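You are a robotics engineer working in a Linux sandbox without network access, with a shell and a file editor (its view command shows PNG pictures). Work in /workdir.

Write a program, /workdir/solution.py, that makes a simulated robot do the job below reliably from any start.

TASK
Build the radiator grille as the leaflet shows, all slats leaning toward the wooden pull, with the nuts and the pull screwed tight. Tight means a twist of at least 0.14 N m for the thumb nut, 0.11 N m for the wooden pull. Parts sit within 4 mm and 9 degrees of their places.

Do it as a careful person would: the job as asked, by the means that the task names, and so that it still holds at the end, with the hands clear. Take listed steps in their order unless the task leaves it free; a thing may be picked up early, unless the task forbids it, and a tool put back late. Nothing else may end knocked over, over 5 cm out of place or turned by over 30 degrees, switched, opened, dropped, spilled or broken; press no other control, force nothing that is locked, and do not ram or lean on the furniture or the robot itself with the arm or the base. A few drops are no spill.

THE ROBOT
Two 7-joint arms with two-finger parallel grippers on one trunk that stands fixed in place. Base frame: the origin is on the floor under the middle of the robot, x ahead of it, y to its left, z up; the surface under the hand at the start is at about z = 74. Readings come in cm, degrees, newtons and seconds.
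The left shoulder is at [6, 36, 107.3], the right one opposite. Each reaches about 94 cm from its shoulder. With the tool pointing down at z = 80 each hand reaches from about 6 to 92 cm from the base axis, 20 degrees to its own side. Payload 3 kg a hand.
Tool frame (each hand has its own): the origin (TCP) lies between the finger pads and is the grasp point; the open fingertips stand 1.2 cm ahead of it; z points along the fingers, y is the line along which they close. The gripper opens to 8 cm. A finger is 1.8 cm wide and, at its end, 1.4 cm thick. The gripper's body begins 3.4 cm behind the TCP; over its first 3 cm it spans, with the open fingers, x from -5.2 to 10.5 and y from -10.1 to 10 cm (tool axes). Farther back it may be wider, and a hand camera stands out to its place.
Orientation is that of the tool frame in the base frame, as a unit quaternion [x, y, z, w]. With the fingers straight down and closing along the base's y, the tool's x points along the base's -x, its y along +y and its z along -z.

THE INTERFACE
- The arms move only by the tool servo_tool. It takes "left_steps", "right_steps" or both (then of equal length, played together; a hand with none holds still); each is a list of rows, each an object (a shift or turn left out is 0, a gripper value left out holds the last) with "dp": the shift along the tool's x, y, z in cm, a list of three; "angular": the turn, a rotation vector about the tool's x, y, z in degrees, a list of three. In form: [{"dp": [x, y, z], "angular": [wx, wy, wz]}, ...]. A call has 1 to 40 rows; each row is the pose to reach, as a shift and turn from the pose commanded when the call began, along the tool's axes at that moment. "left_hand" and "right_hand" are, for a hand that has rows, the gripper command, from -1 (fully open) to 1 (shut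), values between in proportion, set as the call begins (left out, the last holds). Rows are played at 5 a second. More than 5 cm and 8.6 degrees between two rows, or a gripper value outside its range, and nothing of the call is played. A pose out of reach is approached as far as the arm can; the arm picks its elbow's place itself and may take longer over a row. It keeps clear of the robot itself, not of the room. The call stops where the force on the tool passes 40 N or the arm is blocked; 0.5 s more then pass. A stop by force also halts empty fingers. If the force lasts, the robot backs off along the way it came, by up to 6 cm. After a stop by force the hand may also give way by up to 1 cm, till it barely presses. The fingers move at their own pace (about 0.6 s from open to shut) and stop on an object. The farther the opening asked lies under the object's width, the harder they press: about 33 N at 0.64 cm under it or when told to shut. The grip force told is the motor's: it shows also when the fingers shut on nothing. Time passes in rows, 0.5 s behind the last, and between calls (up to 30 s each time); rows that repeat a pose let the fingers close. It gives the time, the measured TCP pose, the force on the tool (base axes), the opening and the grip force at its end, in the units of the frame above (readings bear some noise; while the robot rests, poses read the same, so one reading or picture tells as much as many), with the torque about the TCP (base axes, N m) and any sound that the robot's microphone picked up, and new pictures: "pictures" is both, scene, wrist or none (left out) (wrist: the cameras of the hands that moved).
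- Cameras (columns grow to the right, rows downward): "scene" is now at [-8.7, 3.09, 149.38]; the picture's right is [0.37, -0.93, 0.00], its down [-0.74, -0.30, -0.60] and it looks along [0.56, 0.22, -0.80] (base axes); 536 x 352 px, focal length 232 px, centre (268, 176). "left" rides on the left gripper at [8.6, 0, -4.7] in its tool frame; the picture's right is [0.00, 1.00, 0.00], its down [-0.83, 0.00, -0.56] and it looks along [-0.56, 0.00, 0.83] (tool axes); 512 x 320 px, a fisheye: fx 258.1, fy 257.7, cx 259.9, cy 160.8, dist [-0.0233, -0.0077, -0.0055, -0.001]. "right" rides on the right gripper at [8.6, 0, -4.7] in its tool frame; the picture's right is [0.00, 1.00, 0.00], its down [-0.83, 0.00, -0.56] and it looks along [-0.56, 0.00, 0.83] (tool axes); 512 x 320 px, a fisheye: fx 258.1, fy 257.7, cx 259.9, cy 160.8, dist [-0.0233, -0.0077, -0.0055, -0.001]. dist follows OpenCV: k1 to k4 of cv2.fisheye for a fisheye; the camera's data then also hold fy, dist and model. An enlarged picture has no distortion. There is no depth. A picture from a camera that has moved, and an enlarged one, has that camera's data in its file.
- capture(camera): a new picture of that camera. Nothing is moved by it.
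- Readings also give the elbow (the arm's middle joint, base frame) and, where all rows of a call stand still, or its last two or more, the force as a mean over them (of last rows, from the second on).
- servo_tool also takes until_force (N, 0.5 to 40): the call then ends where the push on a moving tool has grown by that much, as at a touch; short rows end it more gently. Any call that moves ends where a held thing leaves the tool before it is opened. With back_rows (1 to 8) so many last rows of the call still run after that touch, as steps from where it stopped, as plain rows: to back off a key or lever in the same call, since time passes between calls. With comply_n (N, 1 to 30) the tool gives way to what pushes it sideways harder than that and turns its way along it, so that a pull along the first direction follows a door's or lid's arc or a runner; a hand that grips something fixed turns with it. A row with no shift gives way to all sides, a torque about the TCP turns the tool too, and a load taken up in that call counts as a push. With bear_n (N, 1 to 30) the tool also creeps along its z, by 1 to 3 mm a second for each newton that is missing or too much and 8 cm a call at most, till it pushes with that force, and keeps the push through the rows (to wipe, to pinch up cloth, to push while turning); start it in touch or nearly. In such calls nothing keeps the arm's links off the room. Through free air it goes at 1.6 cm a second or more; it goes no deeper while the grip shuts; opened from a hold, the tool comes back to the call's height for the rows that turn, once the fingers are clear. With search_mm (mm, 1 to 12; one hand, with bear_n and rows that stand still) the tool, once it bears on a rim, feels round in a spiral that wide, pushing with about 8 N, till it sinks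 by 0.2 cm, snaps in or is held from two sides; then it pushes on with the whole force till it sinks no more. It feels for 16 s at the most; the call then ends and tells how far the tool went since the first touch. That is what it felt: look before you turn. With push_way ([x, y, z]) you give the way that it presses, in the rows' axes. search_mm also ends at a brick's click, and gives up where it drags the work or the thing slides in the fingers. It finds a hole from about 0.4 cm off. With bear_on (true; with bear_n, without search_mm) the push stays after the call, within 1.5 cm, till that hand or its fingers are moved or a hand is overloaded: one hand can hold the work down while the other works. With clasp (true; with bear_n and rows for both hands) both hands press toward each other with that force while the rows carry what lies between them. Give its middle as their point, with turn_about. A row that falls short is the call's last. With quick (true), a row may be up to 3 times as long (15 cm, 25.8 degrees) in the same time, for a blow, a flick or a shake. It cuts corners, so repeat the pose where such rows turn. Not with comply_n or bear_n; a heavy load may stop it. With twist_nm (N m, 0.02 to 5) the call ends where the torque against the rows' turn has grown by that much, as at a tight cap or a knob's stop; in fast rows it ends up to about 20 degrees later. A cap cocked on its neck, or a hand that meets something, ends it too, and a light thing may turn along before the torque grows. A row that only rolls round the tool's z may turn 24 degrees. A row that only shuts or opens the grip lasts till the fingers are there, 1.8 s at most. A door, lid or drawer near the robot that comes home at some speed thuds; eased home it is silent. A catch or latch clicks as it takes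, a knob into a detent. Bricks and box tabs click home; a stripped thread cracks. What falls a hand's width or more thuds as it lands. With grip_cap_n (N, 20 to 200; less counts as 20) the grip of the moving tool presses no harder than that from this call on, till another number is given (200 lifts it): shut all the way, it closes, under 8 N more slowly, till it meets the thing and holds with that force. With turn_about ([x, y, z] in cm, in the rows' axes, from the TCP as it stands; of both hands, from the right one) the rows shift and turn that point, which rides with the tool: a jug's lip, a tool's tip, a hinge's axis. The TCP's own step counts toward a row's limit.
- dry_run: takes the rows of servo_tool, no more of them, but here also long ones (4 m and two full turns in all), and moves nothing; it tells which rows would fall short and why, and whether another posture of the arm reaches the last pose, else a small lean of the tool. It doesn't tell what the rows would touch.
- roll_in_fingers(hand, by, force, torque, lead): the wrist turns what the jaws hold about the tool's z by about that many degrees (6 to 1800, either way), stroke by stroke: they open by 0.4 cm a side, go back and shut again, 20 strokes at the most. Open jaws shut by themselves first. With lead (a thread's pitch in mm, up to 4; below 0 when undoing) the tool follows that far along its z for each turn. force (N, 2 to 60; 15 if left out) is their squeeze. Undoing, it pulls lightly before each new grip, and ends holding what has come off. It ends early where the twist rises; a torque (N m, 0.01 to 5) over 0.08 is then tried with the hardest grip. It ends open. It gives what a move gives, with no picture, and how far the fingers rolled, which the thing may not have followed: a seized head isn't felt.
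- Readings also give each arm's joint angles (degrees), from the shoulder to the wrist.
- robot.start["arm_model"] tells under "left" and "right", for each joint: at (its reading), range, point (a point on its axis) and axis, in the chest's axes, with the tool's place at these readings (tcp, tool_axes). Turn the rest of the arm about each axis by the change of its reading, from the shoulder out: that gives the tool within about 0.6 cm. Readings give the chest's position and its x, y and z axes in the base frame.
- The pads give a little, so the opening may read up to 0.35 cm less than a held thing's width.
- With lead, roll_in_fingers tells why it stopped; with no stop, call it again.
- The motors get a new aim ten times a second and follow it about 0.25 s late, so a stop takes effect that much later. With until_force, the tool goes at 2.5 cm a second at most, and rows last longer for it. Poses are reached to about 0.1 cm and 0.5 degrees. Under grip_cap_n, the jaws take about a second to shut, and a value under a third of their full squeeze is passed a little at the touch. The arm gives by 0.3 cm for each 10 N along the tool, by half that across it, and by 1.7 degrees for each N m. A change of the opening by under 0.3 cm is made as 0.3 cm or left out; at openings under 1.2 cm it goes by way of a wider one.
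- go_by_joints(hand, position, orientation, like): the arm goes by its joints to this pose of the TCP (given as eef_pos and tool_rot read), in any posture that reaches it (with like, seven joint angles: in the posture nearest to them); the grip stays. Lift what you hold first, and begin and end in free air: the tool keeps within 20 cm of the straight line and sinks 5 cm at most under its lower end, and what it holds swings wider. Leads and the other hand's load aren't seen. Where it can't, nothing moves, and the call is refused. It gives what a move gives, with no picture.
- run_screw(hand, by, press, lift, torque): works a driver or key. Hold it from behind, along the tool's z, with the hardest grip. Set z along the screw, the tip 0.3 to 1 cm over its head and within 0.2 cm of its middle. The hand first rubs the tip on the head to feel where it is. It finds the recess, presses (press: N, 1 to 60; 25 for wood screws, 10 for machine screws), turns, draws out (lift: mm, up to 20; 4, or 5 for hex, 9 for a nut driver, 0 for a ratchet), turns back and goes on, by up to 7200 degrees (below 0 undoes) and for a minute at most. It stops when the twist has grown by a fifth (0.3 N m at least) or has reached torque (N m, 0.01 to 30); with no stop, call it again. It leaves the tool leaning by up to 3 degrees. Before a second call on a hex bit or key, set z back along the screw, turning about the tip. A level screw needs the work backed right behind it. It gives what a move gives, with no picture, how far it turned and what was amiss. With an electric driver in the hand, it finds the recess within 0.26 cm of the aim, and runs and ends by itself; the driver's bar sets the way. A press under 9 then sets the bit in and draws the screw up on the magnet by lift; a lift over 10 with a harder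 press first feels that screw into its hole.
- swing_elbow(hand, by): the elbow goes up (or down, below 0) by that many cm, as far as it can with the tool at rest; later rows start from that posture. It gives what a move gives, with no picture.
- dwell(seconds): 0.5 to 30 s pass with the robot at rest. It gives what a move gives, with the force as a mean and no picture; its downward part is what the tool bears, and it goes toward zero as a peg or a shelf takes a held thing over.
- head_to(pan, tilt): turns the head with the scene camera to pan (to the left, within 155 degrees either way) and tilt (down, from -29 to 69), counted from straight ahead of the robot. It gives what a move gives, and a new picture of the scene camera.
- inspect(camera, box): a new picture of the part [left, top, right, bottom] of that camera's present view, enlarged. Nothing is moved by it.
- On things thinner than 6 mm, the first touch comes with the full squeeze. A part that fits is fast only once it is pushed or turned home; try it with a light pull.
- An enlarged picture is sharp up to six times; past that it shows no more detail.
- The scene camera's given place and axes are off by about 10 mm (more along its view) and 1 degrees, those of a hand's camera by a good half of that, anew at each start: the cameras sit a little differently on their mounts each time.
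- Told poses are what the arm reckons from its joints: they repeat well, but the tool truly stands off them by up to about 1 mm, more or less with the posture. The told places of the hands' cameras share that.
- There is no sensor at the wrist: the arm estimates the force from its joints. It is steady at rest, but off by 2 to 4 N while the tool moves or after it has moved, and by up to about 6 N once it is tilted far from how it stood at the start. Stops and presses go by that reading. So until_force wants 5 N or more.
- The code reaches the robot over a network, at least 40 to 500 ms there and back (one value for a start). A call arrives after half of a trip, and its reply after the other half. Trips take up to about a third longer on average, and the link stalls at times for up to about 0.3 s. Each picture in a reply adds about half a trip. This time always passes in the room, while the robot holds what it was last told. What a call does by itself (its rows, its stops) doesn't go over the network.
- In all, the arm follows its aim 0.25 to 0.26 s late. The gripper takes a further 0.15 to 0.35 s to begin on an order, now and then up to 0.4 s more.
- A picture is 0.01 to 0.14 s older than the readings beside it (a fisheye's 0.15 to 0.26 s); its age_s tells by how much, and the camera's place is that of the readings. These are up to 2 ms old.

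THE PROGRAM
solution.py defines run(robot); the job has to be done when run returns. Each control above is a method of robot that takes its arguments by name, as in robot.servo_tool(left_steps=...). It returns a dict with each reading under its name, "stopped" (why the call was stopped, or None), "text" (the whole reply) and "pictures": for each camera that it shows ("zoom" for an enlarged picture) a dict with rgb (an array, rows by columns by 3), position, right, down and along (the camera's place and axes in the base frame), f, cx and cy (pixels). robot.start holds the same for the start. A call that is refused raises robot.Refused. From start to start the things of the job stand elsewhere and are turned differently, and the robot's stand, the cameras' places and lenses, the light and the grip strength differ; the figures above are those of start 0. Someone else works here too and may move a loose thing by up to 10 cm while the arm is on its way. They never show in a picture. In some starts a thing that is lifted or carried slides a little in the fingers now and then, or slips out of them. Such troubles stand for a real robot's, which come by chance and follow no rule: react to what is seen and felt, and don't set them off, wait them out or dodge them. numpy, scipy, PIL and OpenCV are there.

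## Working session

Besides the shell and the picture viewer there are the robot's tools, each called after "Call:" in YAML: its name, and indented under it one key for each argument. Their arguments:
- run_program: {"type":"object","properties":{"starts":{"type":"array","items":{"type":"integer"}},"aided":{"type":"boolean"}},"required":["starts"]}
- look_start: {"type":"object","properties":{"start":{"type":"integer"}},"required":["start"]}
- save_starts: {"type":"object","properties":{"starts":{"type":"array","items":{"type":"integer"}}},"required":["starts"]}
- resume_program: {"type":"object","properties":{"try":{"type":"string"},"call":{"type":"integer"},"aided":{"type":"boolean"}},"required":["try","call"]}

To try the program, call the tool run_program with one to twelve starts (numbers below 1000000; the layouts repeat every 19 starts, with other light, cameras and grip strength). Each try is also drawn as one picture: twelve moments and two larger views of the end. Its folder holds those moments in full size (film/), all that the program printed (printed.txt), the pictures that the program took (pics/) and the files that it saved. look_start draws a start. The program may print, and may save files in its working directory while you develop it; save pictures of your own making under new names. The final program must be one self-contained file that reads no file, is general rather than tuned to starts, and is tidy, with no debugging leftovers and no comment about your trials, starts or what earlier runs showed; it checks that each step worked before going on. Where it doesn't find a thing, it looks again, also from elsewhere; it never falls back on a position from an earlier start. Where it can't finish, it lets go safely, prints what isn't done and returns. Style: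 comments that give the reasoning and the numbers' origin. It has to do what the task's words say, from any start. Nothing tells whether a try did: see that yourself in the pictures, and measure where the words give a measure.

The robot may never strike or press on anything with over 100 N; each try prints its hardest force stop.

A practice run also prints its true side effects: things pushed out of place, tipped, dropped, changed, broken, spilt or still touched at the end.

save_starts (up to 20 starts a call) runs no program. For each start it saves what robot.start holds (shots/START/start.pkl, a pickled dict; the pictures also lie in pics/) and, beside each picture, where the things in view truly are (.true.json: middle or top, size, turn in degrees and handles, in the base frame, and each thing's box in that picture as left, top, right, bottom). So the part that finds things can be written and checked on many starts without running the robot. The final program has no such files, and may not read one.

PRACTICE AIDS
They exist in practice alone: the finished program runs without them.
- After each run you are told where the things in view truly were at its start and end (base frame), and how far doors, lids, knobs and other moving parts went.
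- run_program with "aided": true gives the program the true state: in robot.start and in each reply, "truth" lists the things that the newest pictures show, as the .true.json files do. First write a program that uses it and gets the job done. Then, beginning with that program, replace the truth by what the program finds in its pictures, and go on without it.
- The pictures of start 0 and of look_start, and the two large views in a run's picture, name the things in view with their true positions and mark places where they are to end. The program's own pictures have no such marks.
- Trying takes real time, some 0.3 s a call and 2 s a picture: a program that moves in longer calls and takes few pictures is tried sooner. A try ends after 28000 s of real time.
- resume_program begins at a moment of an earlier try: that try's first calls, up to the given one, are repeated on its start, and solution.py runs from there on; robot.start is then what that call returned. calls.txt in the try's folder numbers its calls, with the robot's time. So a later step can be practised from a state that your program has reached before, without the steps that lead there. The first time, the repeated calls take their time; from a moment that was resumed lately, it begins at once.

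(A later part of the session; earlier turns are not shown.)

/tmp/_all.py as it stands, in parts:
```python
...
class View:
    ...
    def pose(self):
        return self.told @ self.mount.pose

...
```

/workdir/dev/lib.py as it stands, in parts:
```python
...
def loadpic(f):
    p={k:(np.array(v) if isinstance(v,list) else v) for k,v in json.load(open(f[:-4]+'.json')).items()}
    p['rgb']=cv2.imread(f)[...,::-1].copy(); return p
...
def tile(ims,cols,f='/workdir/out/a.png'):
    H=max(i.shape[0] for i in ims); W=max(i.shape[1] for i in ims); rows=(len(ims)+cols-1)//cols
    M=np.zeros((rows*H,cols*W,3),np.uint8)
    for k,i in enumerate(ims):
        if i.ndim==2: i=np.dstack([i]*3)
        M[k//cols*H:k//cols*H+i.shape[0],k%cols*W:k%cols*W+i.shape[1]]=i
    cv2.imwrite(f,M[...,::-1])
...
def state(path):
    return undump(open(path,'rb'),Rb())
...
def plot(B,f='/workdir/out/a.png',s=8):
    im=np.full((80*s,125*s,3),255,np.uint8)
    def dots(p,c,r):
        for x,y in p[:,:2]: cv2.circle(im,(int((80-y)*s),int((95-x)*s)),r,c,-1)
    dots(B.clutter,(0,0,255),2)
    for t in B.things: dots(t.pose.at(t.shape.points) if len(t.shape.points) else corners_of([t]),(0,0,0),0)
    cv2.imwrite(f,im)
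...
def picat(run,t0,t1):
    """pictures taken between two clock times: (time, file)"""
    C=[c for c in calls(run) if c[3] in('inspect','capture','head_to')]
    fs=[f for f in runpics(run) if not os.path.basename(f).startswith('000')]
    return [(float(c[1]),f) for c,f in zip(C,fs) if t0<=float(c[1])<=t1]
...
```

```bash
cd /workdir/dev; cat src/40_bench.py src/90_debug.py dropper.py build.py
```

```text
# ----------------------------------------------------------------------------------------------
# What lies where
# ----------------------------------------------------------------------------------------------

AREA = ((18, -40), (92, 78))   # the part of the bench that is searched: about what the arms can reach
MIDDLE = np.array([48, 0, TABLE])  # both hands reach here with ease
KIT = {"strip": 2, "rail": 2, "slat": SLOTS, "pull": 1, "nut": 4}
MATCH = 0.55                   # a shape in its true place finds well over this share of its edges
CLUTTER_TOP = 3.5              # the other things on the bench (tea boxes, card) are no higher
# The hands' cameras look at these places for what the head can't see, behind a shoulder or behind a part.
LOOKOUTS = {"left": [(36, 54), (62, 52), (68, 30), (42, 26)], "right": [(68, 4), (68, -22), (42, -24), (42, 0)]}


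def corners_of(things, margin=0.0):
    """The corners of the things' bounding boxes."""
    boxes = [(thing.pose, thing.shape.bounds[0] - margin, thing.shape.bounds[1] + margin) for thing in things]
    return np.vstack([pose.at(list(product(*zip(low, high)))) for pose, low, high in boxes])


def in_a_row(slats):
    """The largest set of these slats that stands side by side."""
    rows = [[other for other in slats if abs(wrap(other.pose.yaw - slat.pose.yaw, 180)) < 6
             and abs(slat.pose.local(other.pose.p)[0]) < 3] for slat in slats]
    return max(rows, key=len, default=[])


def hand_boxes(opening):
    """Boxes round the hand in the tool's axes, drawn out backward along the way in; measured in pictures of it."""
    boxes = [((-2.3, -10.1, -30), (2.3, 10.1, -PALM)), ((-3.3, -10.5, -30), (3.3, 10.5, -8)),  # the body
             ((-5.2, -1.9, -30), (0, 1.9, -4.8)), ((6.7, -1.6, -30), (10.5, 1.6, -4))]         # a block, the camera
    for front, thickness in ((TIP, 1.45), (0.2, 1.7), (-0.9, 2.3)):
        boxes += [((-0.9, opening / 2, -30), (0.9, opening / 2 + thickness, front)),
                  ((-0.9, -opening / 2 - thickness, -30), (0.9, -opening / 2, front))]
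    return np.array(boxes)


class Bench:
    def __init__(self, body):
        self.body = body
        self.frame = None
        self.loose, self.fitted = [], []      # the parts that wait, and those in the grille
        self.holders = []                     # the slats' rack and the strips' stand
        self.clutter = np.zeros((0, 3))       # points on whatever else stands on the bench

    @property
    def things(self):
        return [self.frame, *self.fitted, *self.loose, *self.body.room.leaflets, *self.holders]

    def others(self, *these):
        return [thing for thing in self.things if thing not in these]

    def waiting(self, name):
        return [thing for thing in self.loose if thing.name == name]

    def uppermost(self, name):
        """The waiting parts of a kind; if some lie on the frame or on other parts, those alone."""
        def in_the_way(thing):
            lowered = part(name, thing.pose.shifted(-1.2 * Z))
            return overlap(thing, self.frame) or any(
                other.middle[2] < thing.middle[2] - 0.5 and overlap(lowered, other) for other in self.loose)

        return list(filter(in_the_way, self.waiting(name))) or self.waiting(name)

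    def missing(self):
        """How many parts of each kind aren't accounted for."""
        counts = {name: count - sum(thing.name == name for thing in self.things) for name, count in KIT.items()}
        return {name: count for name, count in counts.items() if count > 0}

    def grille(self, *more):
        """The frame with what is in it, to be fitted to pictures as one: it slides on the bench at a light push.

        Slats and strips have too much play in their places to tell where it is.
        """
        rails = [thing for thing in self.fitted if thing.name == "rail"]
        return Group([self.frame, *rails], ON_TABLE, riders=[*self.fitted, *more])

    def overview(self):
        """The bench from the head, in four enlarged parts, with both arms out of the way."""
        for arm in self.body.arms:
            arm.park()
        return [self.body.look(list(product(xs, ys, (TABLE, TABLE + 3))))
                for xs in ((16, 56), (52, 94)) for ys in ((-40, 21), (17, 80))]

    def get_bearings(self, pan, tilt):
        """Finds the frame and the room, learns on the frame how the three cameras truly sit, and finds the kit."""
        body = self.body
        for arm in body.right, body.left:
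            arm.park()
        body.aim_head(pan, tilt)
        views = self.overview()
        self.frame = self.sight_frame(views, AREA)
        self.map_room(views)
        self.calibrate(body.left)
        self.calibrate(body.right)
        views = self.overview()
        align(views[:1], [self.sight_frame(views, AREA).pose], Group([self.frame], FIXED + 1e-6))
        share, = fit(views, [Group([self.frame], FIXED)], mounts=[body.mount], reaches=ROUGH)
        log("scene share", share, body.mount.pose.p, np.degrees(Pose().step_to(body.mount.pose)[3:]))  #DBG
        if share < 0.7:
            raise Trouble("the head's camera and the hands' don't agree on the frame")
        self.map_room(views)
        self.take_stock(views)

    def sight_frame(self, views, area):
        """The frame as these views show it, turned the same way round as it was last seen."""
        found = sightings("frame", views, area, [], 1)
        if not found:
            raise Trouble("the frame isn't to be seen")
        frame, = found
        if self.frame is not None and abs(wrap(frame.pose.yaw - self.frame.pose.yaw)) > 90:
            frame.pose = frame.pose.turned(Z, 180)
        return frame

    def map_room(self, views):
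        views, room = [self.body.whole["scene"], *views], self.body.room
        room.front, room.left = bench_edges(views, ((10, -40), (92, 90)))
        room.leaflets = find_leaflets(views)
        log("room", room.front, room.left, [(l.pose.p[:2], round(l.pose.yaw)) for l in room.leaflets])  #DBG

    def calibrate(self, arm):
        """Only with the right mount do views from different sides put the frame in one place."""
        frame, views, poses = self.frame, [], []
        frame.pose = flat(*frame.pose.p[:2], TABLE, frame.pose.yaw)
        outward = heading(frame.pose.p - arm.chain.points[0])
        for swing, pitch, along in ((0, 20, 0), (-55, 10, 4), (-25, 0, -5), (25, 25, 5), (60, 10, -4)):
            with suppress(Trouble):  # three good views are enough
                arm.travel(arm.viewpoint(frame.pose.at((along, 0, FRAME_BED)), 27, outward + swing, pitch))
                view = arm.look(corners_of([frame], 2))
                poses.append(self.sight_frame([view], around(frame.pose.p, 40)).pose)
                views.append(view)
        if len(views) < 3:
            raise Trouble(f"the {arm.side} camera doesn't see the frame")
        align(views, poses, Group([frame], ON_TABLE + 1e-6))
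        share, = fit(views, [Group([frame], ON_TABLE)], mounts=[arm.mount], reaches=ROUGH)
        log(arm.side, len(views), "share", share, "mount", arm.mount.pose.p, np.degrees(Pose().step_to(arm.mount.pose)[3:]), "frame", frame.pose.p, frame.pose.yaw)  #DBG
        if share < 0.7:
            raise Trouble(f"the {arm.side} camera's views of the frame don't agree")
        # The pull's stud is grey; at the other end the same spot shows red wood.
        spots = [frame.pose.at([(end * PULL_STUD_X, 0, FRAME_BED + z) for z in (0.2, 0.4, 0.6)]) for end in (1, -1)]
        redness = [np.median([tint(view.colours(view.project(spot)[None]))[..., 1] for view in views
                              if view.sees(spot).all()]) for spot in spots]
        log("stud redness", np.array(redness))  #DBG
        if redness[0] > redness[1]:
            frame.pose = frame.pose.turned(Z, 180)
        arm.park()

    def find_grille(self, views):
        """It is where it was, or else at one of the red-brown outlines of its size round there."""
        grille, before = self.grille(), self.frame.pose
        plan = Map(views, TABLE + 2, around(before.p, 36))
        outlines = plan.rectangles(37, 20, cv2.dilate(plan.like("frame"), np.ones((45, 45))), plan.bare, 3)
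        # An outline may be some 4 cm off, which is more than the fit makes up for among so many like edges.
        guesses = [flat(x, y, TABLE, yaw).moved(along, across) for _, x, y, yaw in outlines
                   for along, across in product((0, -3.5, 3.5), (0, -2, 2))]
        results = [(-0.65, Pose(before.p))]
        for guess in [before, *guesses]:
            grille.put(flat(*guess.p, wrap(guess.yaw - before.yaw, 180)))
            share, = fit(views, [grille], self.fitted, reaches=WIDE)
            log("survey: grille", share, self.frame.pose.p, self.frame.pose.yaw)  #DBG
            if share > 0.78:
                return
            results.append((-share, grille.pose))
        grille.put(least(results)[1])
        if least(results) is results[0]:
            raise Trouble("the frame isn't to be seen")

    def take_stock(self, views):
        """Finds the parts as they are laid out: in the head's views, then with the hands' cameras."""
        self.find_missing(views, AREA)
        for arm in self.body.arms:
            for x, y in LOOKOUTS[arm.side]:
                if self.missing():
                    target = np.array([x, y, TABLE])
                    arm.travel(arm.viewpoint(target, 28, heading(target - arm.chain.points[0]), 20))
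                    self.find_missing([arm.look()], around(target, 26))
            arm.park()
        for name, holder in ("strip", "stand"), ("slat", "rack"):
            poses = [thing.pose for thing in self.waiting(name)]
            if len(poses) > 1 and all(known.name != holder for known in self.holders):
                x, y, _ = np.mean([pose.p for pose in poses], 0)
                self.holders.append(part(holder, flat(x, y, TABLE, poses[0].yaw)))
        self.map_clutter(views)

    def find_missing(self, views, area):
        """Each kind found explains away a part of the picture, so the large parts come first."""
        for name, count in self.missing().items():
            found = sightings(name, views, area, self.things, count + 2 * (name == "slat"))
            if name == "slat":  # other pale edges can pass for a slat, but they don't stand in the rack's row
                row = in_a_row(self.waiting(name) + found)
                found = [slat for slat in found if slat in row]
            self.loose += found[:count]
            log(name, [(t.pose.p[:2].round(1).tolist(), round(t.pose.yaw), round(float(t.sureness), 2)) for t in found])  #DBG

    def map_clutter(self, views):
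        plan = Map(views, TABLE, AREA)
        strange = plan.seen & ~plan.bare & ~plan.cover(self.things, 1.5)
        strange = cv2.morphologyEx(strange.astype(np.uint8), cv2.MORPH_OPEN, np.ones((7, 7))) > 0
        points = plan.points[::3, ::3][strange[::3, ::3]]
        self.clutter = points[points[:, 0] > self.body.room.front + 1] + CLUTTER_TOP * Z

    def survey(self, thing):
        """After a mishap with a part: where is everything now? Returns the close views of where that part was."""
        views = self.overview()
        self.find_grille(views)
        # What was known stays, unless the pictures show it gone.
        gone = [other for other in self.loose if not overlap(other, self.frame) and fit(
            views, [Group([part(other.name, other.pose)], ON_TABLE / 10)], self.others(other), unseen=1)[0] < MATCH]
        log("survey: gone", [(t.name, t.middle.round()) for t in gone])  #DBG
        self.forget(*gone)
        close_views = self.seek(thing)
        self.find_missing(views, AREA)
        # The head's pictures don't tell a part that is lying askew, nor one on the frame.
        for other in [*gone, part(thing.name, self.frame.pose)]:
            if other.name in self.missing() and other not in self.loose:
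                self.seek(other)
        self.map_clutter(views)
        return close_views

    def forget(self, *things):
        self.loose = [thing for thing in self.loose if thing not in things]

    def look_round(self, thing):
        """Close views of the patch round a part: from straight above, from both sides and from the robot's side."""
        site, reach = patch_round(thing)
        arm, views = min(self.body.arms, key=lambda arm: np.linalg.norm(arm.home.p - site)), []
        arm.other.park()
        for swing, pitch in (0, 32), (-55, 5), (55, 5), (0, -10):
            with suppress(Trouble):  # some of them may be out of reach
                arm.travel(arm.viewpoint(site, 1.5 * reach, heading(site - arm.chain.points[0]) + swing, pitch))
                across = (arm.pose @ arm.told_camera).R.T[:2]
                views.append(arm.look(site + reach * np.vstack([across, -across])))
        return views

    def seek(self, thing):
        """Finds anew how a part lies near where it was last, and how its neighbours do. Returns the views."""
        (site, reach), views, lost = patch_round(thing), self.look_round(thing), [thing]
        if len(views) < 2:
            return views
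        self.forget(thing)
        for other in self.frame, *self.holders, *self.loose:
            if np.linalg.norm(other.skin - site, axis=1).min() > reach - 5:
                continue
            if other is self.frame:
                fit(views, [self.grille()], self.things, reaches=ROUGH)
            elif not self.refit(views, other, ON_TABLE / 3, 0.5):
                lost += [other] if other in self.loose else []
        self.forget(*lost)
        self.seeks = getattr(self, "seeks", 0) + 1; dump(self, "k%d.pkl" % self.seeks); pickle.dump(dict(name=thing.name, site=site, reach=reach, was=(thing.pose.p, thing.pose.R), side=[a.side for a in self.body.arms if a.mount is views[0].mount][0], views=[(v.rgb.astype(np.uint8), v.told.p, v.told.R, v.focal, v.centre) for v in views]), open("v%d.pkl" % self.seeks, "wb"))  #DBG
        for thing in lost:
            if thing.name in self.missing():
                self.hunt(thing, views, site)
        return views

    def hunt(self, thing, views, site):
        """Counts a lost part among the loose ones again, if the views of a site show it."""
        found, enough = fallen(thing, views, self.things), FOUND[thing.name]
        log("seek", self.seeks, thing.name, "from", thing.middle, "found", found.middle, "up", found.pose.R[2], found.dbg, "sure", found.sureness)  #DBG
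        # A part at the pictures' rim, or one that was still rolling, is worth a look of its own.
        if found.sureness > 0.6 * enough and (found.sureness < enough or np.linalg.norm(found.middle - site) > 8):
            views = self.look_round(found)
            found = fallen(found, views, self.things) if len(views) > 1 else found
            log("  again", found.middle, "up", found.pose.R[2], found.dbg, "sure", found.sureness)  #DBG
        if found.sureness > enough:
            thing.pose = found.pose
            self.loose.append(thing)

    def refit(self, views, thing, spread, doubt):
        """Fits a thing that should be within doubt cm of where it was seen. Returns whether it is there."""
        before = thing.pose
        guesses = [before.shifted((x, y, 0)) for x, y in product((0, -doubt, doubt), repeat=2)]
        share = best_fit(views, thing, guesses, spread, self.others(thing))
        log("  sight", thing.name, share, thing.pose.p, thing.pose.yaw, "moved", np.array(before.apart(thing.pose)))  #DBG
        if share < MATCH:
            thing.pose = before
        return share >= MATCH

    def search(self, name):
        """Goes over the whole bench for a part that has got away."""
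        for x, y in sorted(product((34, 55, 76), range(-30, 55, 21)), key=lambda at: np.hypot(at[0] - 45, at[1] - 15)):
            self.seek(part(name, flat(x, y, TABLE)))
            if self.waiting(name):
                return
        raise Trouble(f"no {name} is to be seen")

    def clearance(self, pose, opening, ignore=()):
        """The least distance from the hand at a pose, and on its way in along its z, to anything on the bench."""
        points = pose.local(np.vstack([self.clutter, *(thing.skin for thing in self.others(*ignore))]))
        points = points[np.abs(points[:, :2]).max(1) < 14]
        boxes = hand_boxes(opening)
        gaps = [box_distance(points, low, high).min(initial=3) for low, high in boxes]
        outline = pose.at([corner for low, high in boxes for corner in product(*zip(low, high))])
        # The bench's height is known better than anything on it, so the hand may come nearer to it.
        return min(*gaps, 3 * (outline[:, 2].min() - TABLE), self.body.room.gaps(outline, 0).min())

    def room_round(self, thing, floor):
        """A function that tells how near points are to other things, as far as those reach higher than a floor."""
        points = np.vstack([self.clutter, self.clutter - 2.5 * Z, *(other.skin for other in self.others(thing))])
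        tree, room = KDTree(points[points[:, 2] > floor]), self.body.room
        return lambda at: min(tree.query(at)[0].min(), room.gaps(at, 0).min(), at[:, 0].min() - room.front)

    def free_spots(self, thing, rest):
        """Poses for a thing on bare bench, with room for the fingers; those within both arms' reach come first."""
        room_at = self.room_round(thing, 0)
        places = sorted(product(range(26, 72, 2), range(-30, 48, 2)), key=lambda at: np.linalg.norm(at - MIDDLE[:2]))
        for place, yaw in product(places, range(0, 360, 15)):
            pose = flat(*place, TABLE, yaw) @ rest
            spine = pose.at(thing.shape.spine)
            if room_at(spine) > 3.3 and box_distance(self.frame.pose.local(spine), *self.frame.shape.bounds).min() > 0:
                yield pose

    def way_out(self, thing):
        """The shift along the bench that takes a part farthest into the open, and toward the middle."""
        room_at = self.room_round(thing, thing.skin[:, 2].min() + 0.3)  # what is lower than that bears it
        choices, now = [], min(room_at(thing.spine), 2.0)
        for yaw, length in product(range(0, 360, 20), (2.0, 3.5, 5.0)):
            way = length * turn(Z, yaw)[:, 0]
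            rooms = [room_at(thing.spine + share * way) for share in (0.25, 0.5, 0.75, 1)]
            rubs = max(0, now - min(rooms))
            choices.append((10 * rubs - min(rooms[-1], 4) + 0.2 * np.linalg.norm(thing.middle + way - MIDDLE), way))
        return least(choices)[1]
def dump(B, name):  #DBG
    import io  #DBG
    class P(pickle.Pickler):  #DBG
        def persistent_id(self, o):  #DBG
            if o is B.body.robot: return ('robot',)  #DBG
            if isinstance(o, Shape):  #DBG
                for k, v in SHAPES.items():  #DBG
                    if v is o: return ('shape', k)  #DBG
            if isinstance(o, type) and globals().get(o.__name__) is o: return ('class', o.__name__)  #DBG
            if isinstance(o, np.ndarray) and o.ndim == 3 and o.size > 100000: return ('image', o.shape)  #DBG
    with open(name, 'wb') as f: P(f, 2).dump(B)  #DBG
def undump(f, robot):  #DBG
    class U(pickle.Unpickler):  #DBG
        def persistent_load(self, k):  #DBG
            return robot if k[0] == 'robot' else SHAPES[k[1]] if k[0] == 'shape' else globals()[k[1]] if k[0] == 'class' else np.zeros(k[1], np.float32)  #DBG
    return U(f).load()  #DBG
def resume(robot, path):  #DBG
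    F = undump(open(path, 'rb'), robot)  #DBG
    F.body.call('dwell', seconds=0.5)  #DBG
    return F  #DBG
# practice only: lets go of a carried part now and then, to exercise the recovery
import zlib
_call, _grasp = Body.call, Handler.grasp
DROP = dict(rng=None, countdown=None, arm=None, n=0)
ODDS = dict(slat=0.12, rail=0.35, strip=0.4, nut=0.35, pull=0.3)
def grasp(self, arm, thing, grip, *a, **k):
    _grasp(self, arm, thing, grip, *a, **k)
    if DROP["rng"] is None:
        DROP["rng"] = np.random.default_rng(zlib.crc32(self.body.robot.start["pictures"]["scene"]["rgb"].tobytes()))
    rng = DROP["rng"]
    DROP.update(arm=arm, countdown=rng.choice([1, 1, 1, 2]) if DROP["n"] < 6 and rng.random() < ODDS[thing.name] else None)
def call(self, name, **k):
    arm = DROP["arm"]
    if DROP["countdown"] is not None and arm.load is not None and arm.other.load is None and (k.get("hand") == arm.side or arm.side + "_steps" in k):
        DROP["countdown"] -= 1
        if DROP["countdown"] < 0:
            DROP["countdown"] = None; DROP["n"] += 1
            if name == "go_by_joints":
                u = DROP["rng"].uniform(0, 1)
                if u > 0.1:
                    with suppress(Trouble): arm.go(arm.joints + u * (np.array(k["like"]) - arm.joints))
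            thing, hold = arm.load, arm.hold
            arm.load = None; arm.set_opening(min(8, arm.opening + 1.2)); arm.set_opening(0); arm.load = thing
            log("DROPPED", thing.name, thing.middle, self.clock); print("dropped", thing.name, thing.middle.round())
            raise Trouble("a part has slipped out of the fingers")
    return _call(self, name, **k)
Body.call, Handler.grasp = call, grasp
import sys,glob,re
# build.py [extra.py] : src + optional test main;  --final strips the debug lines
final='--final' in sys.argv; extra=[a for a in sys.argv[1:] if not a.startswith('--')]
src=''.join(open(f).read() for f in sorted(glob.glob('/workdir/dev/src/*.py')))
for f in extra: src+='\n\n'+open(f).read()
if final: src=''.join(l for l in src.splitlines(True) if not l.rstrip().endswith('#DBG'))
open('/workdir/solution.py','w').write(src.rstrip()+'\n')
compile(src,'solution.py','exec')
```

```bash
cd /workdir/runs; for s in 58 60 61 62 63 64 68 69; do echo == $s; grep -nE "DROPPED nut|choose \w+ nut|somehow \w+ nut|TROUBLE.*nut|set down nut" 029_start$s/log.txt | cut -c1-170 | head -30; done
```

```text
== 58
== 60
221:choose left nut [ 46.73 -24.58  74.  ] 149 place [62.74 -4.02 79.2 ] 89 cost 1.25
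236:choose left nut [ 44.89 -30.22  74.  ] 61 place [47.87 -3.8  79.2 ] 89 cost 1.35
250:choose right nut [ 56.12 -27.06  74.  ] -1 place [48.32 28.75 79.2 ] -91 cost 1.37
263:choose left nut [68.69 13.42 74.  ] 179 place [63.29 28.38 79.2 ] 89 cost 4.29
== 61
167:choose left nut [ 52.06 -25.16  74.  ] 0 place [54.57 -0.21 79.2 ] 90 cost 1.26
179:choose left nut [ 55.8  -20.01  74.  ] -57 place [69.54 31.93 79.2 ] -90 cost 1.27
192:choose left nut [ 48.41 -19.62  74.  ] -152 place [69.16 -0.53 79.2 ] 89 cost 1.27
206:somehow right nut [ 82.71 -10.37  74.65] up [-0.  0.  1.] tool z [ 0.13 -0.16 -0.98] width 2.2 then False toll 12.4 cost 12.66
209:TROUBLE 1792.8 the fingers shut to 0.0 cm, which isn't the nut's width
214:somehow right nut [90.49 -6.08 74.55] up [-0. -0.  1.] tool z [ 0.55  0.59 -0.59] width 0 then False toll 30.03 cost 37.68
220:somehow right nut [85.45 -6.1  74.55] up [-0.  0.  1.] tool z [ 0.37  0.16 -0.91] width 2.2 then False toll 13.2 cost 16.04
223:set down nut [46.    0.   74.01] -11.76 tool z [ 0.39 -0.11 -0.91] cost 8.06 2
227:choose left nut [46.44 -0.16 73.9 ] -151 place [54.87 31.92 79.2 ] -91 cost 4.38
231:DROPPED nut [51.99 10.92 87.3 ] 2025.9
236:somehow left nut [49.57 10.74 74.55] up [-0.  0.  1.] tool z [ 0. -0. -1.] width 2.2 then False toll 11.6 cost 13.8
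239:set down nut [46.    0.   74.02] 3.63 tool z [-0. -0. -1.] cost 7.51 2
243:choose left nut [45.97 -0.25 73.9 ] -160 place [54.87 31.91 79.2 ] -91 cost 4.38
267:TROUBLE 2470.8 the nut doesn't get tight
290:TROUBLE 2732.5 the nut doesn't get tight
313:TROUBLE 2993.6 the nut doesn't get tight
336:TROUBLE 3255.9 the nut doesn't get tight
359:TROUBLE 3517.9 the nut doesn't get tight
382:TROUBLE 3780.9 the nut doesn't get tight
405:TROUBLE 4042.7 the nut doesn't get tight
428:TROUBLE 4305.9 the nut doesn't get tight
451:TROUBLE 4569.7 the nut doesn't get tight
474:TROUBLE 4831.5 the nut doesn't get tight
== 62
231:choose left nut [ 40.28 -25.49  74.  ] -178 place [52.85 -5.82 79.2 ] 100 cost 1.27
249:choose left nut [ 53.13 -22.97  74.  ] 121 place [61.94 28.58 79.2 ] 99 cost 1.27
264:choose right nut [ 71.68 -30.33  74.  ] 0 place [47.24 26.1  79.2 ] -80 cost 1.29
274:choose right nut [ 69.37 -25.6   74.  ] -148 place [47.4  26.18 79.2 ] -80 cost 1.27
287:choose right nut [ 71.89 -30.19  73.9 ] -95 place [67.26 -3.42 79.2 ] -81 cost 4.4
== 63
203:choose left nut [ 54.14 -21.37  74.  ] -35 place [71.53 30.7  79.2 ] -94 cost 1.25
215:choose right nut [ 74.24 -26.42  74.  ] 180 place [54.76 -0.78 79.2 ] -94 cost 1.28
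227:choose right nut [ 67.21 -19.14  74.  ] 149 place [69.29 -1.83 79.2 ] -94 cost 1.28
231:DROPPED nut [69.16 -8.13 87.38] 1593.3
237:choose left nut [69.31 -8.09 75.1 ] 86 place [56.73 31.39 79.2 ] 86 cost 1.02
250:choose right nut [ 64.94 -26.38  74.  ] 151 place [69.77 -1.99 79.2 ] -94 cost 1.3
261:somehow right nut [ 64.08 -26.22  75.1 ] up [-1.  0.  0.] tool z [ 0. -0. -1.] width 2.2 then False toll 10.0 cost 10.13
264:set down nut [46.38 -0.1  75.83] -15.29 tool z [ 0.77 -0.21 -0.6 ] cost 8.85 2
268:choose left nut [45.69  0.05 73.9 ] -145 place [69.55 -1.9  79.2 ] 86 cost 4.33
292:TROUBLE 2278.4 the nut doesn't get tight
316:TROUBLE 2528.0 the nut doesn't get tight
340:TROUBLE 2775.6 the nut doesn't get tight
364:TROUBLE 3023.4 the nut doesn't get tight
388:TROUBLE 3271.3 the nut doesn't get tight
412:TROUBLE 3520.7 the nut doesn't get tight
436:TROUBLE 3770.2 the nut doesn't get tight
460:TROUBLE 4019.2 the nut doesn't get tight
484:TROUBLE 4268.9 the nut doesn't get tight
508:TROUBLE 4519.7 the nut doesn't get tight
== 64
278:choose left nut [ 41.28 -17.86  74.  ] -179 place [57.05 36.9  79.2 ] -94 cost 1.31
282:DROPPED nut [ 41.27 -17.71  87.33] 1340.6
290:choose left nut [ 33.36 -13.9   74.  ] 150 place [54.97  4.58 79.2 ] 86 cost 1.33
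294:DROPPED nut [49.25 -2.19 87.32] 1395.7
300:choose left nut [ 26.36 -17.02  74.  ] 118 place [54.91  4.5  79.2 ] 86 cost 1.36
303:TROUBLE 1445.1 the fingers shut to 0.0 cm, which isn't the nut's width
309:choose right nut [49.48 -2.12 73.9 ] -80 place [40.2   5.53 79.2 ] -94 cost 4.36
313:DROPPED nut [46.21  0.91 87.24] 1520.7
319:choose left nut [ 41.31 -17.8   73.9 ] 132 place [56.82 36.95 79.2 ] -93 cost 4.31
331:choose left nut [66.84 21.32 74.  ] -177 place [55.    4.57 79.2 ] 86 cost 4.56
343:choose left nut [ 24.74 -25.07  73.9 ] 10 place [40.02  5.61 79.2 ] 86 cost 4.92
351:somehow left nut [ 24.97 -24.75  75.1 ] up [-1.  0. -0.] tool z [ 0.  0. -1.] width 2.2 then False toll 10.0 cost 10.61
354:set down nut [48.38 -9.9  75.84] 14.99 tool z [ 0.77  0.21 -0.6 ] cost 8.7 3
359:choose left nut [48.05 -9.95 73.9 ] 134 place [40.18  5.64 79.2 ] 86 cost 4.36
372:somehow left nut [46.42  0.93 74.55] up [-0.  0.  1.] tool z [-0.01  0.21 -0.98] width 2.2 then False toll 12.4 cost 14.56
375:set down nut [ 48.   -10.    74.02] 17.36 tool z [-0.21  0.   -0.98] cost 7.45 2
380:choose left nut [48.22 -9.98 73.9 ] -148 place [42.12 38.08 79.2 ] -94 cost 5.57
== 68
295:choose left nut [ 40.61 -29.69  74.  ] 120 place [48.85 -5.28 79.2 ] 96 cost 1.27
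307:choose right nut [ 65.84 -28.09  74.  ] -60 place [45.28 27.13 79.2 ] -84 cost 1.29
320:choose left nut [ 31.75 -18.81  74.  ] 119 place [63.5  -3.66 79.2 ] 95 cost 1.3
333:choose left nut [ 33.09 -29.53  74.  ] -60 place [60.05 28.79 79.2 ] 96 cost 1.34
== 69
218:choose left nut [ 49.92 -19.53  74.  ] 154 place [57.36  1.26 79.2 ] 90 cost 1.27
221:TROUBLE 1350.3 the nut isn't where it was seen
227:choose right nut [ 66.88 -16.3   74.  ] -152 place [43.   33.76 79.2 ] -90 cost 1.27
237:choose left nut [ 38.48 -19.31  74.  ] 120 place [42.81  1.36 79.2 ] 90 cost 1.31
250:choose left nut [ 27.16 -24.61  74.  ] -89 place [57.17  1.26 79.2 ] 89 cost 1.49
254:DROPPED nut [ 47.12 -10.39  85.77] 1642.5
260:choose left nut [ 47.25 -10.38  74.26] 178 place [57.66 33.66 79.2 ] 89 cost 0.85
264:DROPPED nut [ 47.15 -10.38  87.34] 1700.7
270:choose left nut [ 47.25 -10.38  74.26] 171 place [57.68 33.64 79.2 ] 89 cost 1.79
284:choose left nut [ 51.09 -26.82  73.9 ] 0 place [57.33  1.33 79.2 ] 90 cost 4.26
288:TROUBLE 1966.2 the fingers met something on the way down to the nut
292:choose left nut [ 51.08 -26.76  73.9 ] -146 place [57.41  1.29 79.2 ] 90 cost 4.26
309:choose right nut [ 66.79 -16.38  73.9 ] -134 place [42.37 33.79 79.2 ] -90 cost 4.28
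```

```bash
cd /workdir/runs; grep -nE "DROPPED|TROUBLE|somehow|dragged|seek |again|set down|counted" 029_start58/log.txt | cut -c1-220 | head -70
```

```text
16:DROPPED rail [41.92 23.21 86.51] 87.1
17:TROUBLE 87.1 a part has slipped out of the fingers
23:seek 1 rail from [41.97 23.09 86.51] found [38.39 23.33 75.13] up [-0.  1. -0.] [0.64 0.85 0.67 0.95] sure 0.55
32:somehow right rail [38.39 23.33 75.13] up [-0.  1. -0.] tool z [-0.  0. -1.] width 3.0 then True toll 0 cost 0.11
37:DROPPED rail [40.02 21.18 87.17] 183.5
38:TROUBLE 183.5 a part has slipped out of the fingers
41:seek 2 rail from [40.06 21.17 87.19] found [44.47 21.9  75.54] up [-0.  0.  1.] [0.65 0.83 0.63 0.95] sure 0.51
56:TROUBLE 294.8 the slat doesn't sit in its place
64:seek 3 slat from [61.18 29.6  77.38] found [61.1  29.57 77.1 ] up [ 0.   -0.51  0.86] [ inf 0.92 0.7  0.94] sure 0.63
66:counted in slat 0.0
94:DROPPED slat [57.08 39.64 87.2 ] 510.5
95:TROUBLE 510.5 a part has slipped out of the fingers
102:seek 4 slat from [57.08 39.66 87.21] found [58.13 43.41 75.59] up [0.15 0.99 0.  ] [0.44 0.49 0.47 0.93] sure 0.23
108:seek 5 slat from [57.08 39.66 87.21] found [58.09 43.35 75.57] up [0.15 0.99 0.  ] [0.44 0.67 0.71 1.  ] sure 0.47
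113:DROPPED slat [43.82 48.79 86.23] 585.1
114:TROUBLE 585.1 a part has slipped out of the fingers
119:seek 6 slat from [43.83 48.78 86.3 ] found [43.07 48.75 76.1 ] up [ 0.    0.8  -0.59] [0.48 0.8  0.44 0.99] sure 0.36
120:  again [43.08 48.77 76.09] up [ 0.    0.81 -0.59] [ inf 0.78 0.44 1.  ] sure 0.34
124:seek 7 slat from [43.83 48.78 86.3 ] found [43.07 48.75 76.09] up [ 0.    0.81 -0.59] [0.48 0.78 0.44 0.99] sure 0.34
125:  again [43.02 48.81 75.85] up [-0.    0.9  -0.44] [ inf 0.76 0.51 0.94] sure 0.37
126:seek 8 slat from [60.03 16.47 75.2 ] found [60.64 27.98 74.3 ] up [-0.  1.  0.] [0.35 0.75 0.55 0.72] sure 0.35
127:  again [45.89 46.84 80.9 ] up [ 0.11  0.7  -0.71] [0.31 0.72 0.44 1.  ] sure 0.32
146:somehow left slat [58.09 43.35 75.57] up [0.15 0.99 0.  ] tool z [ 0.  0. -1.] width 2.35 then False toll 13.56 cost 14.7
149:set down slat [38.84  2.31 74.59] 74.83 tool z [-0.04 -0.15 -0.99] cost 10.53 6
152:seek 9 slat from [40.    2.   74.35] found [39.76  1.64 74.33] up [-0.  1. -0.] [ inf 0.94 0.78 1.  ] sure 0.73
156:DROPPED slat [69.08 19.83 86.78] 906.0
157:TROUBLE 906.0 a part has slipped out of the fingers
160:seek 10 slat from [69.09 19.83 86.78] found [73.45 19.63 74.31] up [-0.  1.  0.] [0.58 0.87 0.7  0.98] sure 0.61
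162:seek 11 slat from [60.15 16.5  75.2 ] found [60.62 27.68 75.26] up [-0.02  1.    0.  ] [0.33 0.73 0.53 0.73] sure 0.33
163:  again [60.63 27.74 75.21] up [-0.01  0.97  0.25] [ inf 0.84 0.41 0.8 ] sure 0.3
164:somehow right slat [39.76  1.64 74.33] up [0. 1. 0.] tool z [-0. -0. -1.] width 2.4 then True toll 2.2 cost 2.5
167:TROUBLE 1003.5 the slat isn't where it was seen
172:seek 12 slat from [39.67  1.53 74.33] found [44.93  4.44 74.3 ] up [-0.  1.  0.] [0.79 0.93 0.79 1.  ] sure 0.74
174:seek 13 slat from [60.03 16.61 75.2 ] found [59.42 27.89 74.92] up [0.03 0.93 0.37] [0.32 0.7  0.5  0.7 ] sure 0.29
175:  again [59.43 27.71 74.98] up [-0.08  1.   -0.  ] [ inf 0.71 0.41 0.75] sure 0.25
176:somehow right slat [44.93  4.44 74.3 ] up [ 0.  1. -0.] tool z [-0. -0. -1.] width 2.4 then True toll 2.2 cost 2.75
184:somehow left slat [73.45 19.63 74.31] up [-0.  1.  0.] tool z [ 0. -0. -1.] width 0 then False toll 26.38 cost 27.14
188:  dragged [ 0.87 -4.92  0.  ] [-2.1  3.6  5. ]
189:seek 14 slat from [74.24 14.62 74.31] found [74.24 15.77 74.31] up [0. 1. 0.] [0.46 0.82 0.79 1.  ] sure 0.65
190:somehow left slat [74.24 15.77 74.31] up [0. 1. 0.] tool z [-0. -0. -1.] width 0 then False toll 26.38 cost 27.32
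194:  dragged [ 0.35 -1.97  0.  ] [-1.7  3.7  3.6]
195:seek 15 slat from [74.69 13.76 74.31] found [74.5  13.88 74.31] up [0. 1. 0.] [ inf 0.84 0.77 1.  ] sure 0.64
196:somehow left slat [74.5  13.88 74.31] up [0. 1. 0.] tool z [-0. -0. -1.] width 0 then False toll 26.38 cost 26.6
200:  dragged [0.35 1.97 0.  ] [-0.7 -0.2  2.9]
201:seek 16 slat from [75.04 15.87 74.31] found [74.78 15.79 74.3 ] up [-0.  1. -0.] [0.44 0.81 0.76 1.  ] sure 0.62
202:somehow left slat [74.78 15.79 74.3 ] up [-0.  1. -0.] tool z [-0.  0. -1.] width 0 then False toll 24.0 cost 29.7
206:  dragged [-0.35 -1.97  0.  ] [-0.1  1.8  3.2]
207:seek 17 slat from [74.58 13.81 74.3 ] found [74.39 13.86 74.34] up [ 0.  1. -0.] [0.44 0.82 0.74 1.  ] sure 0.61
208:somehow left slat [74.39 13.86 74.34] up [ 0.  1. -0.] tool z [-0. -0. -1.] width 0 then False toll 24.0 cost 28.22
212:  dragged [0.35 1.97 0.  ] [-2.  -1.6  2.3]
213:seek 18 slat from [74.83 15.84 74.34] found [74.71 15.8  74.33] up [ 0.  1. -0.] [ inf 0.85 0.75 1.  ] sure 0.63
214:somehow left slat [74.71 15.8  74.33] up [ 0.  1. -0.] tool z [-0. -0. -1.] width 0 then False toll 24.0 cost 28.58
218:  dragged [-0.61 -3.45  0.  ] [-0.9  2.5  3.8]
220:seek 19 slat from [74.25 12.37 74.33] found [74.07 12.41 74.32] up [ 0.  1. -0.] [ inf 0.81 0.77 1.  ] sure 0.63
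221:TROUBLE 1466.5 no hand reaches both the slat and its place
225:seek 20 slat from [74.07 12.41 74.32] found [74.05 12.41 74.32] up [-0.  1.  0.] [0.74 0.8  0.77 1.  ] sure 0.61
227:seek 21 slat from [60.1  16.44 75.2 ] found [60.5  27.97 74.38] up [-0.01  1.    0.  ] [0.36 0.75 0.57 0.72] sure 0.37
228:  again [60.5  27.96 74.07] up [ 0.   0.8 -0.6] [ inf 0.85 0.41 0.83] sure 0.32
229:somehow left slat [74.05 12.41 74.32] up [-0.  1.  0.] tool z [-0. -0. -1.] width 0 then False toll 26.38 cost 26.56
233:  dragged [0.61 3.45 0.  ] [-1.3 -1.1  1.8]
234:seek 22 slat from [74.86 15.84 74.32] found [74.58 15.83 74.33] up [ 0.  1. -0.] [0.76 0.81 0.77 1.  ] sure 0.63
235:somehow left slat [74.58 15.83 74.33] up [ 0.  1. -0.] tool z [-0.  0. -1.] width 0 then False toll 25.36 cost 29.66
239:  dragged [-0.61 -3.45  0.  ] [-0.1  3.   3.3]
241:seek 23 slat from [74.12 12.35 74.33] found [73.92 12.4  74.31] up [ 0.  1. -0.] [ inf 0.91 0.78 1.  ] sure 0.7
242:somehow left slat [73.92 12.4  74.31] up [ 0.  1. -0.] tool z [-0.21 -0.01 -0.98] width 0 then False toll 24.8 cost 30.15
246:  dragged [0.61 3.45 0.  ] [-1.3 -0.8  2.1]
247:seek 24 slat from [74.62 15.81 74.31] found [74.4  15.05 74.32] up [-0.  1.  0.] [0.76 0.86 0.77 1.  ] sure 0.66
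248:somehow left slat [74.4  15.05 74.32] up [-0.  1.  0.] tool z [-0.  0. -1.] width 0 then False toll 26.38 cost 26.61
252:  dragged [ 0.35 -1.97  0.  ] [-0.5  3.1  3.1]
254:seek 25 slat from [74.93 13.07 74.32] found [74.78 13.14 74.31] up [0. 1. 0.] [0.67 0.85 0.77 1.  ] sure 0.66
```

```bash
cd /workdir/runs/029_start58; ls | head -80; ls film; cat /workdir/dev/r; sed -n 1,200p /workdir/dev/lib.py | head -120
```

```text
calls.txt
film
film.png
k1.pkl
k10.pkl
k100.pkl
k101.pkl
k102.pkl
k103.pkl
k104.pkl
k105.pkl
k106.pkl
k107.pkl
k11.pkl
k12.pkl
k13.pkl
k14.pkl
k15.pkl
k16.pkl
k17.pkl
k18.pkl
k19.pkl
k2.pkl
k20.pkl
k21.pkl
k22.pkl
k23.pkl
k24.pkl
k25.pkl
k26.pkl
k27.pkl
k28.pkl
k29.pkl
k3.pkl
k30.pkl
k31.pkl
k32.pkl
k33.pkl
k34.pkl
k35.pkl
k36.pkl
k37.pkl
k38.pkl
k39.pkl
k4.pkl
k40.pkl
k41.pkl
k42.pkl
k43.pkl
k44.pkl
k45.pkl
k46.pkl
k47.pkl
k48.pkl
k49.pkl
k5.pkl
k50.pkl
k51.pkl
k52.pkl
k53.pkl
k54.pkl
k55.pkl
k56.pkl
k57.pkl
k58.pkl
k59.pkl
k6.pkl
k60.pkl
k61.pkl
k62.pkl
k63.pkl
k64.pkl
k65.pkl
k66.pkl
k67.pkl
k68.pkl
k69.pkl
k7.pkl
k70.pkl
k71.pkl
00_0s.png
01_99s.png
02_232s.png
03_575s.png
04_995s.png
05_1536s.png
06_2099s.png
07_2889s.png
08_3566s.png
09_4385s.png
10_5127s.png
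11_6286s.png
#!/bin/bash
# run a snippet from stdin with lib loaded
cd /workdir/dev; { echo "from truth import *"; cat; } > /workdir/dev/_snip.py; python3 _snip.py "$@"
import glob, json, pickle, os
_src=''.join(open(f).read() for f in sorted(glob.glob('/workdir/dev/src/*.py')))
open('/tmp/_all.py','w').write(_src)
exec(compile(_src,'/tmp/_all.py','exec'))
np.set_printoptions(precision=3,suppress=True,linewidth=170)
def loadpic(f):
    p={k:(np.array(v) if isinstance(v,list) else v) for k,v in json.load(open(f[:-4]+'.json')).items()}
    p['rgb']=cv2.imread(f)[...,::-1].copy(); return p
def overlay(view,things,sc=2,gain=1.0,others=(),rot=False):
    im=(255*np.clip(view.rgb*gain/255.,0,1)**0.7).astype(np.uint8)
    im=cv2.resize(im,None,fx=sc,fy=sc,interpolation=cv2.INTER_CUBIC)
    for t in things:
        e=Edges(view,t,[o for o in (*things,*others) if o is not t])
        if not len(e.points): continue
        px=view.project(t.pose.at(e.points))
        for u in (px+0.5)*sc-0.5:
            cv2.circle(im,(int(round(u[0]*8)),int(round(u[1]*8))),6,(0,255,255),-1,cv2.LINE_AA,3)
    return im[::-1,::-1].copy() if rot else im
def plane(view,pose,ur,vr,s,gain=1,grid=1):
    us=np.arange(ur[0],ur[1]-1e-6,1/s); vs=np.arange(vr[1],vr[0]+1e-6,-1/s)
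    P=np.stack([*np.meshgrid(us,vs),np.zeros((len(vs),len(us)))],-1)
    im=cv2.remap(view.rgb,view.project(pose.at(P)).astype(np.float32),None,cv2.INTER_CUBIC)
    im=(255*np.clip(im/255.*gain,0,1)**0.7).astype(np.uint8).copy()
    if grid:
        for u in np.arange(np.ceil(ur[0]/grid)*grid,ur[1],grid):
            x=int(round((u-ur[0])*s)); cv2.line(im,(x,0),(x,8),(255,255,0),1); cv2.putText(im,'%g'%u,(x+1,20),0,0.4,(255,255,0),1)
            for v in np.arange(np.ceil(vr[0]/grid)*grid,vr[1],grid):
                y=int(round((vr[1]-v)*s)); cv2.circle(im,(x,y),1,(0,255,255),-1)
        for v in np.arange(np.ceil(vr[0]/grid)*grid,vr[1],grid):
            y=int(round((vr[1]-v)*s)); cv2.putText(im,'%g'%v,(1,y),0,0.4,(255,255,0),1)
    return im
def tile(ims,cols,f='/workdir/out/a.png'):
    H=max(i.shape[0] for i in ims); W=max(i.shape[1] for i in ims); rows=(len(ims)+cols-1)//cols
    M=np.zeros((rows*H,cols*W,3),np.uint8)
    for k,i in enumerate(ims):
        if i.ndim==2: i=np.dstack([i]*3)
        M[k//cols*H:k//cols*H+i.shape[0],k%cols*W:k%cols*W+i.shape[1]]=i
    cv2.imwrite(f,M[...,::-1])
class Rb: pass
def state(path):
    return undump(open(path,'rb'),Rb())
def runpics(run):
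    return sorted(glob.glob(f'/workdir/runs/{run}/pics/*.png'))
def plot(B,f='/workdir/out/a.png',s=8):
    im=np.full((80*s,125*s,3),255,np.uint8)
    def dots(p,c,r):
        for x,y in p[:,:2]: cv2.circle(im,(int((80-y)*s),int((95-x)*s)),r,c,-1)
    dots(B.clutter,(0,0,255),2)
    for t in B.things: dots(t.pose.at(t.shape.points) if len(t.shape.points) else corners_of([t]),(0,0,0),0)
    cv2.imwrite(f,im)
def sceneviews(run,F,k=1):
    """k-th overview of a run"""
    V=[];fs=[f for f in runpics(run) if 'zoom' in f]
    for f in fs:
        P=loadpic(f)
        if P['position'][2]>140: V.append(View(P,F.body.mount,[a.at_home for a in F.body.arms]))
    return V[4*k:4*k+4] if k>=0 else V[-4:]
def runpics(run):
    return sorted(glob.glob(f'/workdir/runs/{run}/pics/*.png'),key=lambda f:int(os.path.basename(f).split('_')[0]))
def calls(run):
    return [l.split() for l in open(f'/workdir/runs/{run}/calls.txt') if l[0].isdigit()]
def picat(run,t0,t1):
    """pictures taken between two clock times: (time, file)"""
    C=[c for c in calls(run) if c[3] in('inspect','capture','head_to')]
    fs=[f for f in runpics(run) if not os.path.basename(f).startswith('000')]
    return [(float(c[1]),f) for c,f in zip(C,fs) if t0<=float(c[1])<=t1]
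def pk(run,pre='t'):
    return sorted(glob.glob(f'/workdir/runs/{run}/{pre}[0-9]*.pkl'),key=lambda f:int(os.path.basename(f)[1:-4]))
```

```bash
cd /workdir/dev; ./r <<'E'
fs=picat('029_start58',1180,1260)
print(fs)
F=state('/workdir/runs/029_start58/k15.pkl')
plot(F,'/workdir/out/b.png')
ims=[cv2.resize(loadpic(f)['rgb'],(512,512*loadpic(f)['rgb'].shape[0]//loadpic(f)['rgb'].shape[1])) for t,f in fs[:4]]
ims.append(cv2.resize(cv2.imread('/workdir/out/b.png')[...,::-1],(512,328)))
tile(ims,3)
print(F.frame.pose.p,F.frame.pose.yaw,[(l.pose.p,l.pose.yaw) for l in F.body.room.leaflets])
E
```

```text
[(1193.1, '/workdir/runs/029_start58/pics/768_zoom.png'), (1196.6, '/workdir/runs/029_start58/pics/771_zoom.png'), (1201.4, '/workdir/runs/029_start58/pics/774_zoom.png'), (1205.1, '/workdir/runs/029_start58/pics/777_zoom.png'), (1228.2, '/workdir/runs/029_start58/pics/781_zoom.png'), (1231.6, '/workdir/runs/029_start58/pics/784_left.png'), (1245.8, '/workdir/runs/029_start58/pics/793_zoom.png'), (1249.4, '/workdir/runs/029_start58/pics/796_zoom.png'), (1254.2, '/workdir/runs/029_start58/pics/799_zoom.png'), (1257.7, '/workdir/runs/029_start58/pics/802_zoom.png')]
[60.119 16.435 74.   ] -94.31347163585374 [(array([ 79.848, -54.101,  74.   ]), np.float64(0.15732309051242316)), (array([78.803,  9.041, 74.   ]), np.float64(-3.0695049448675906))]
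```

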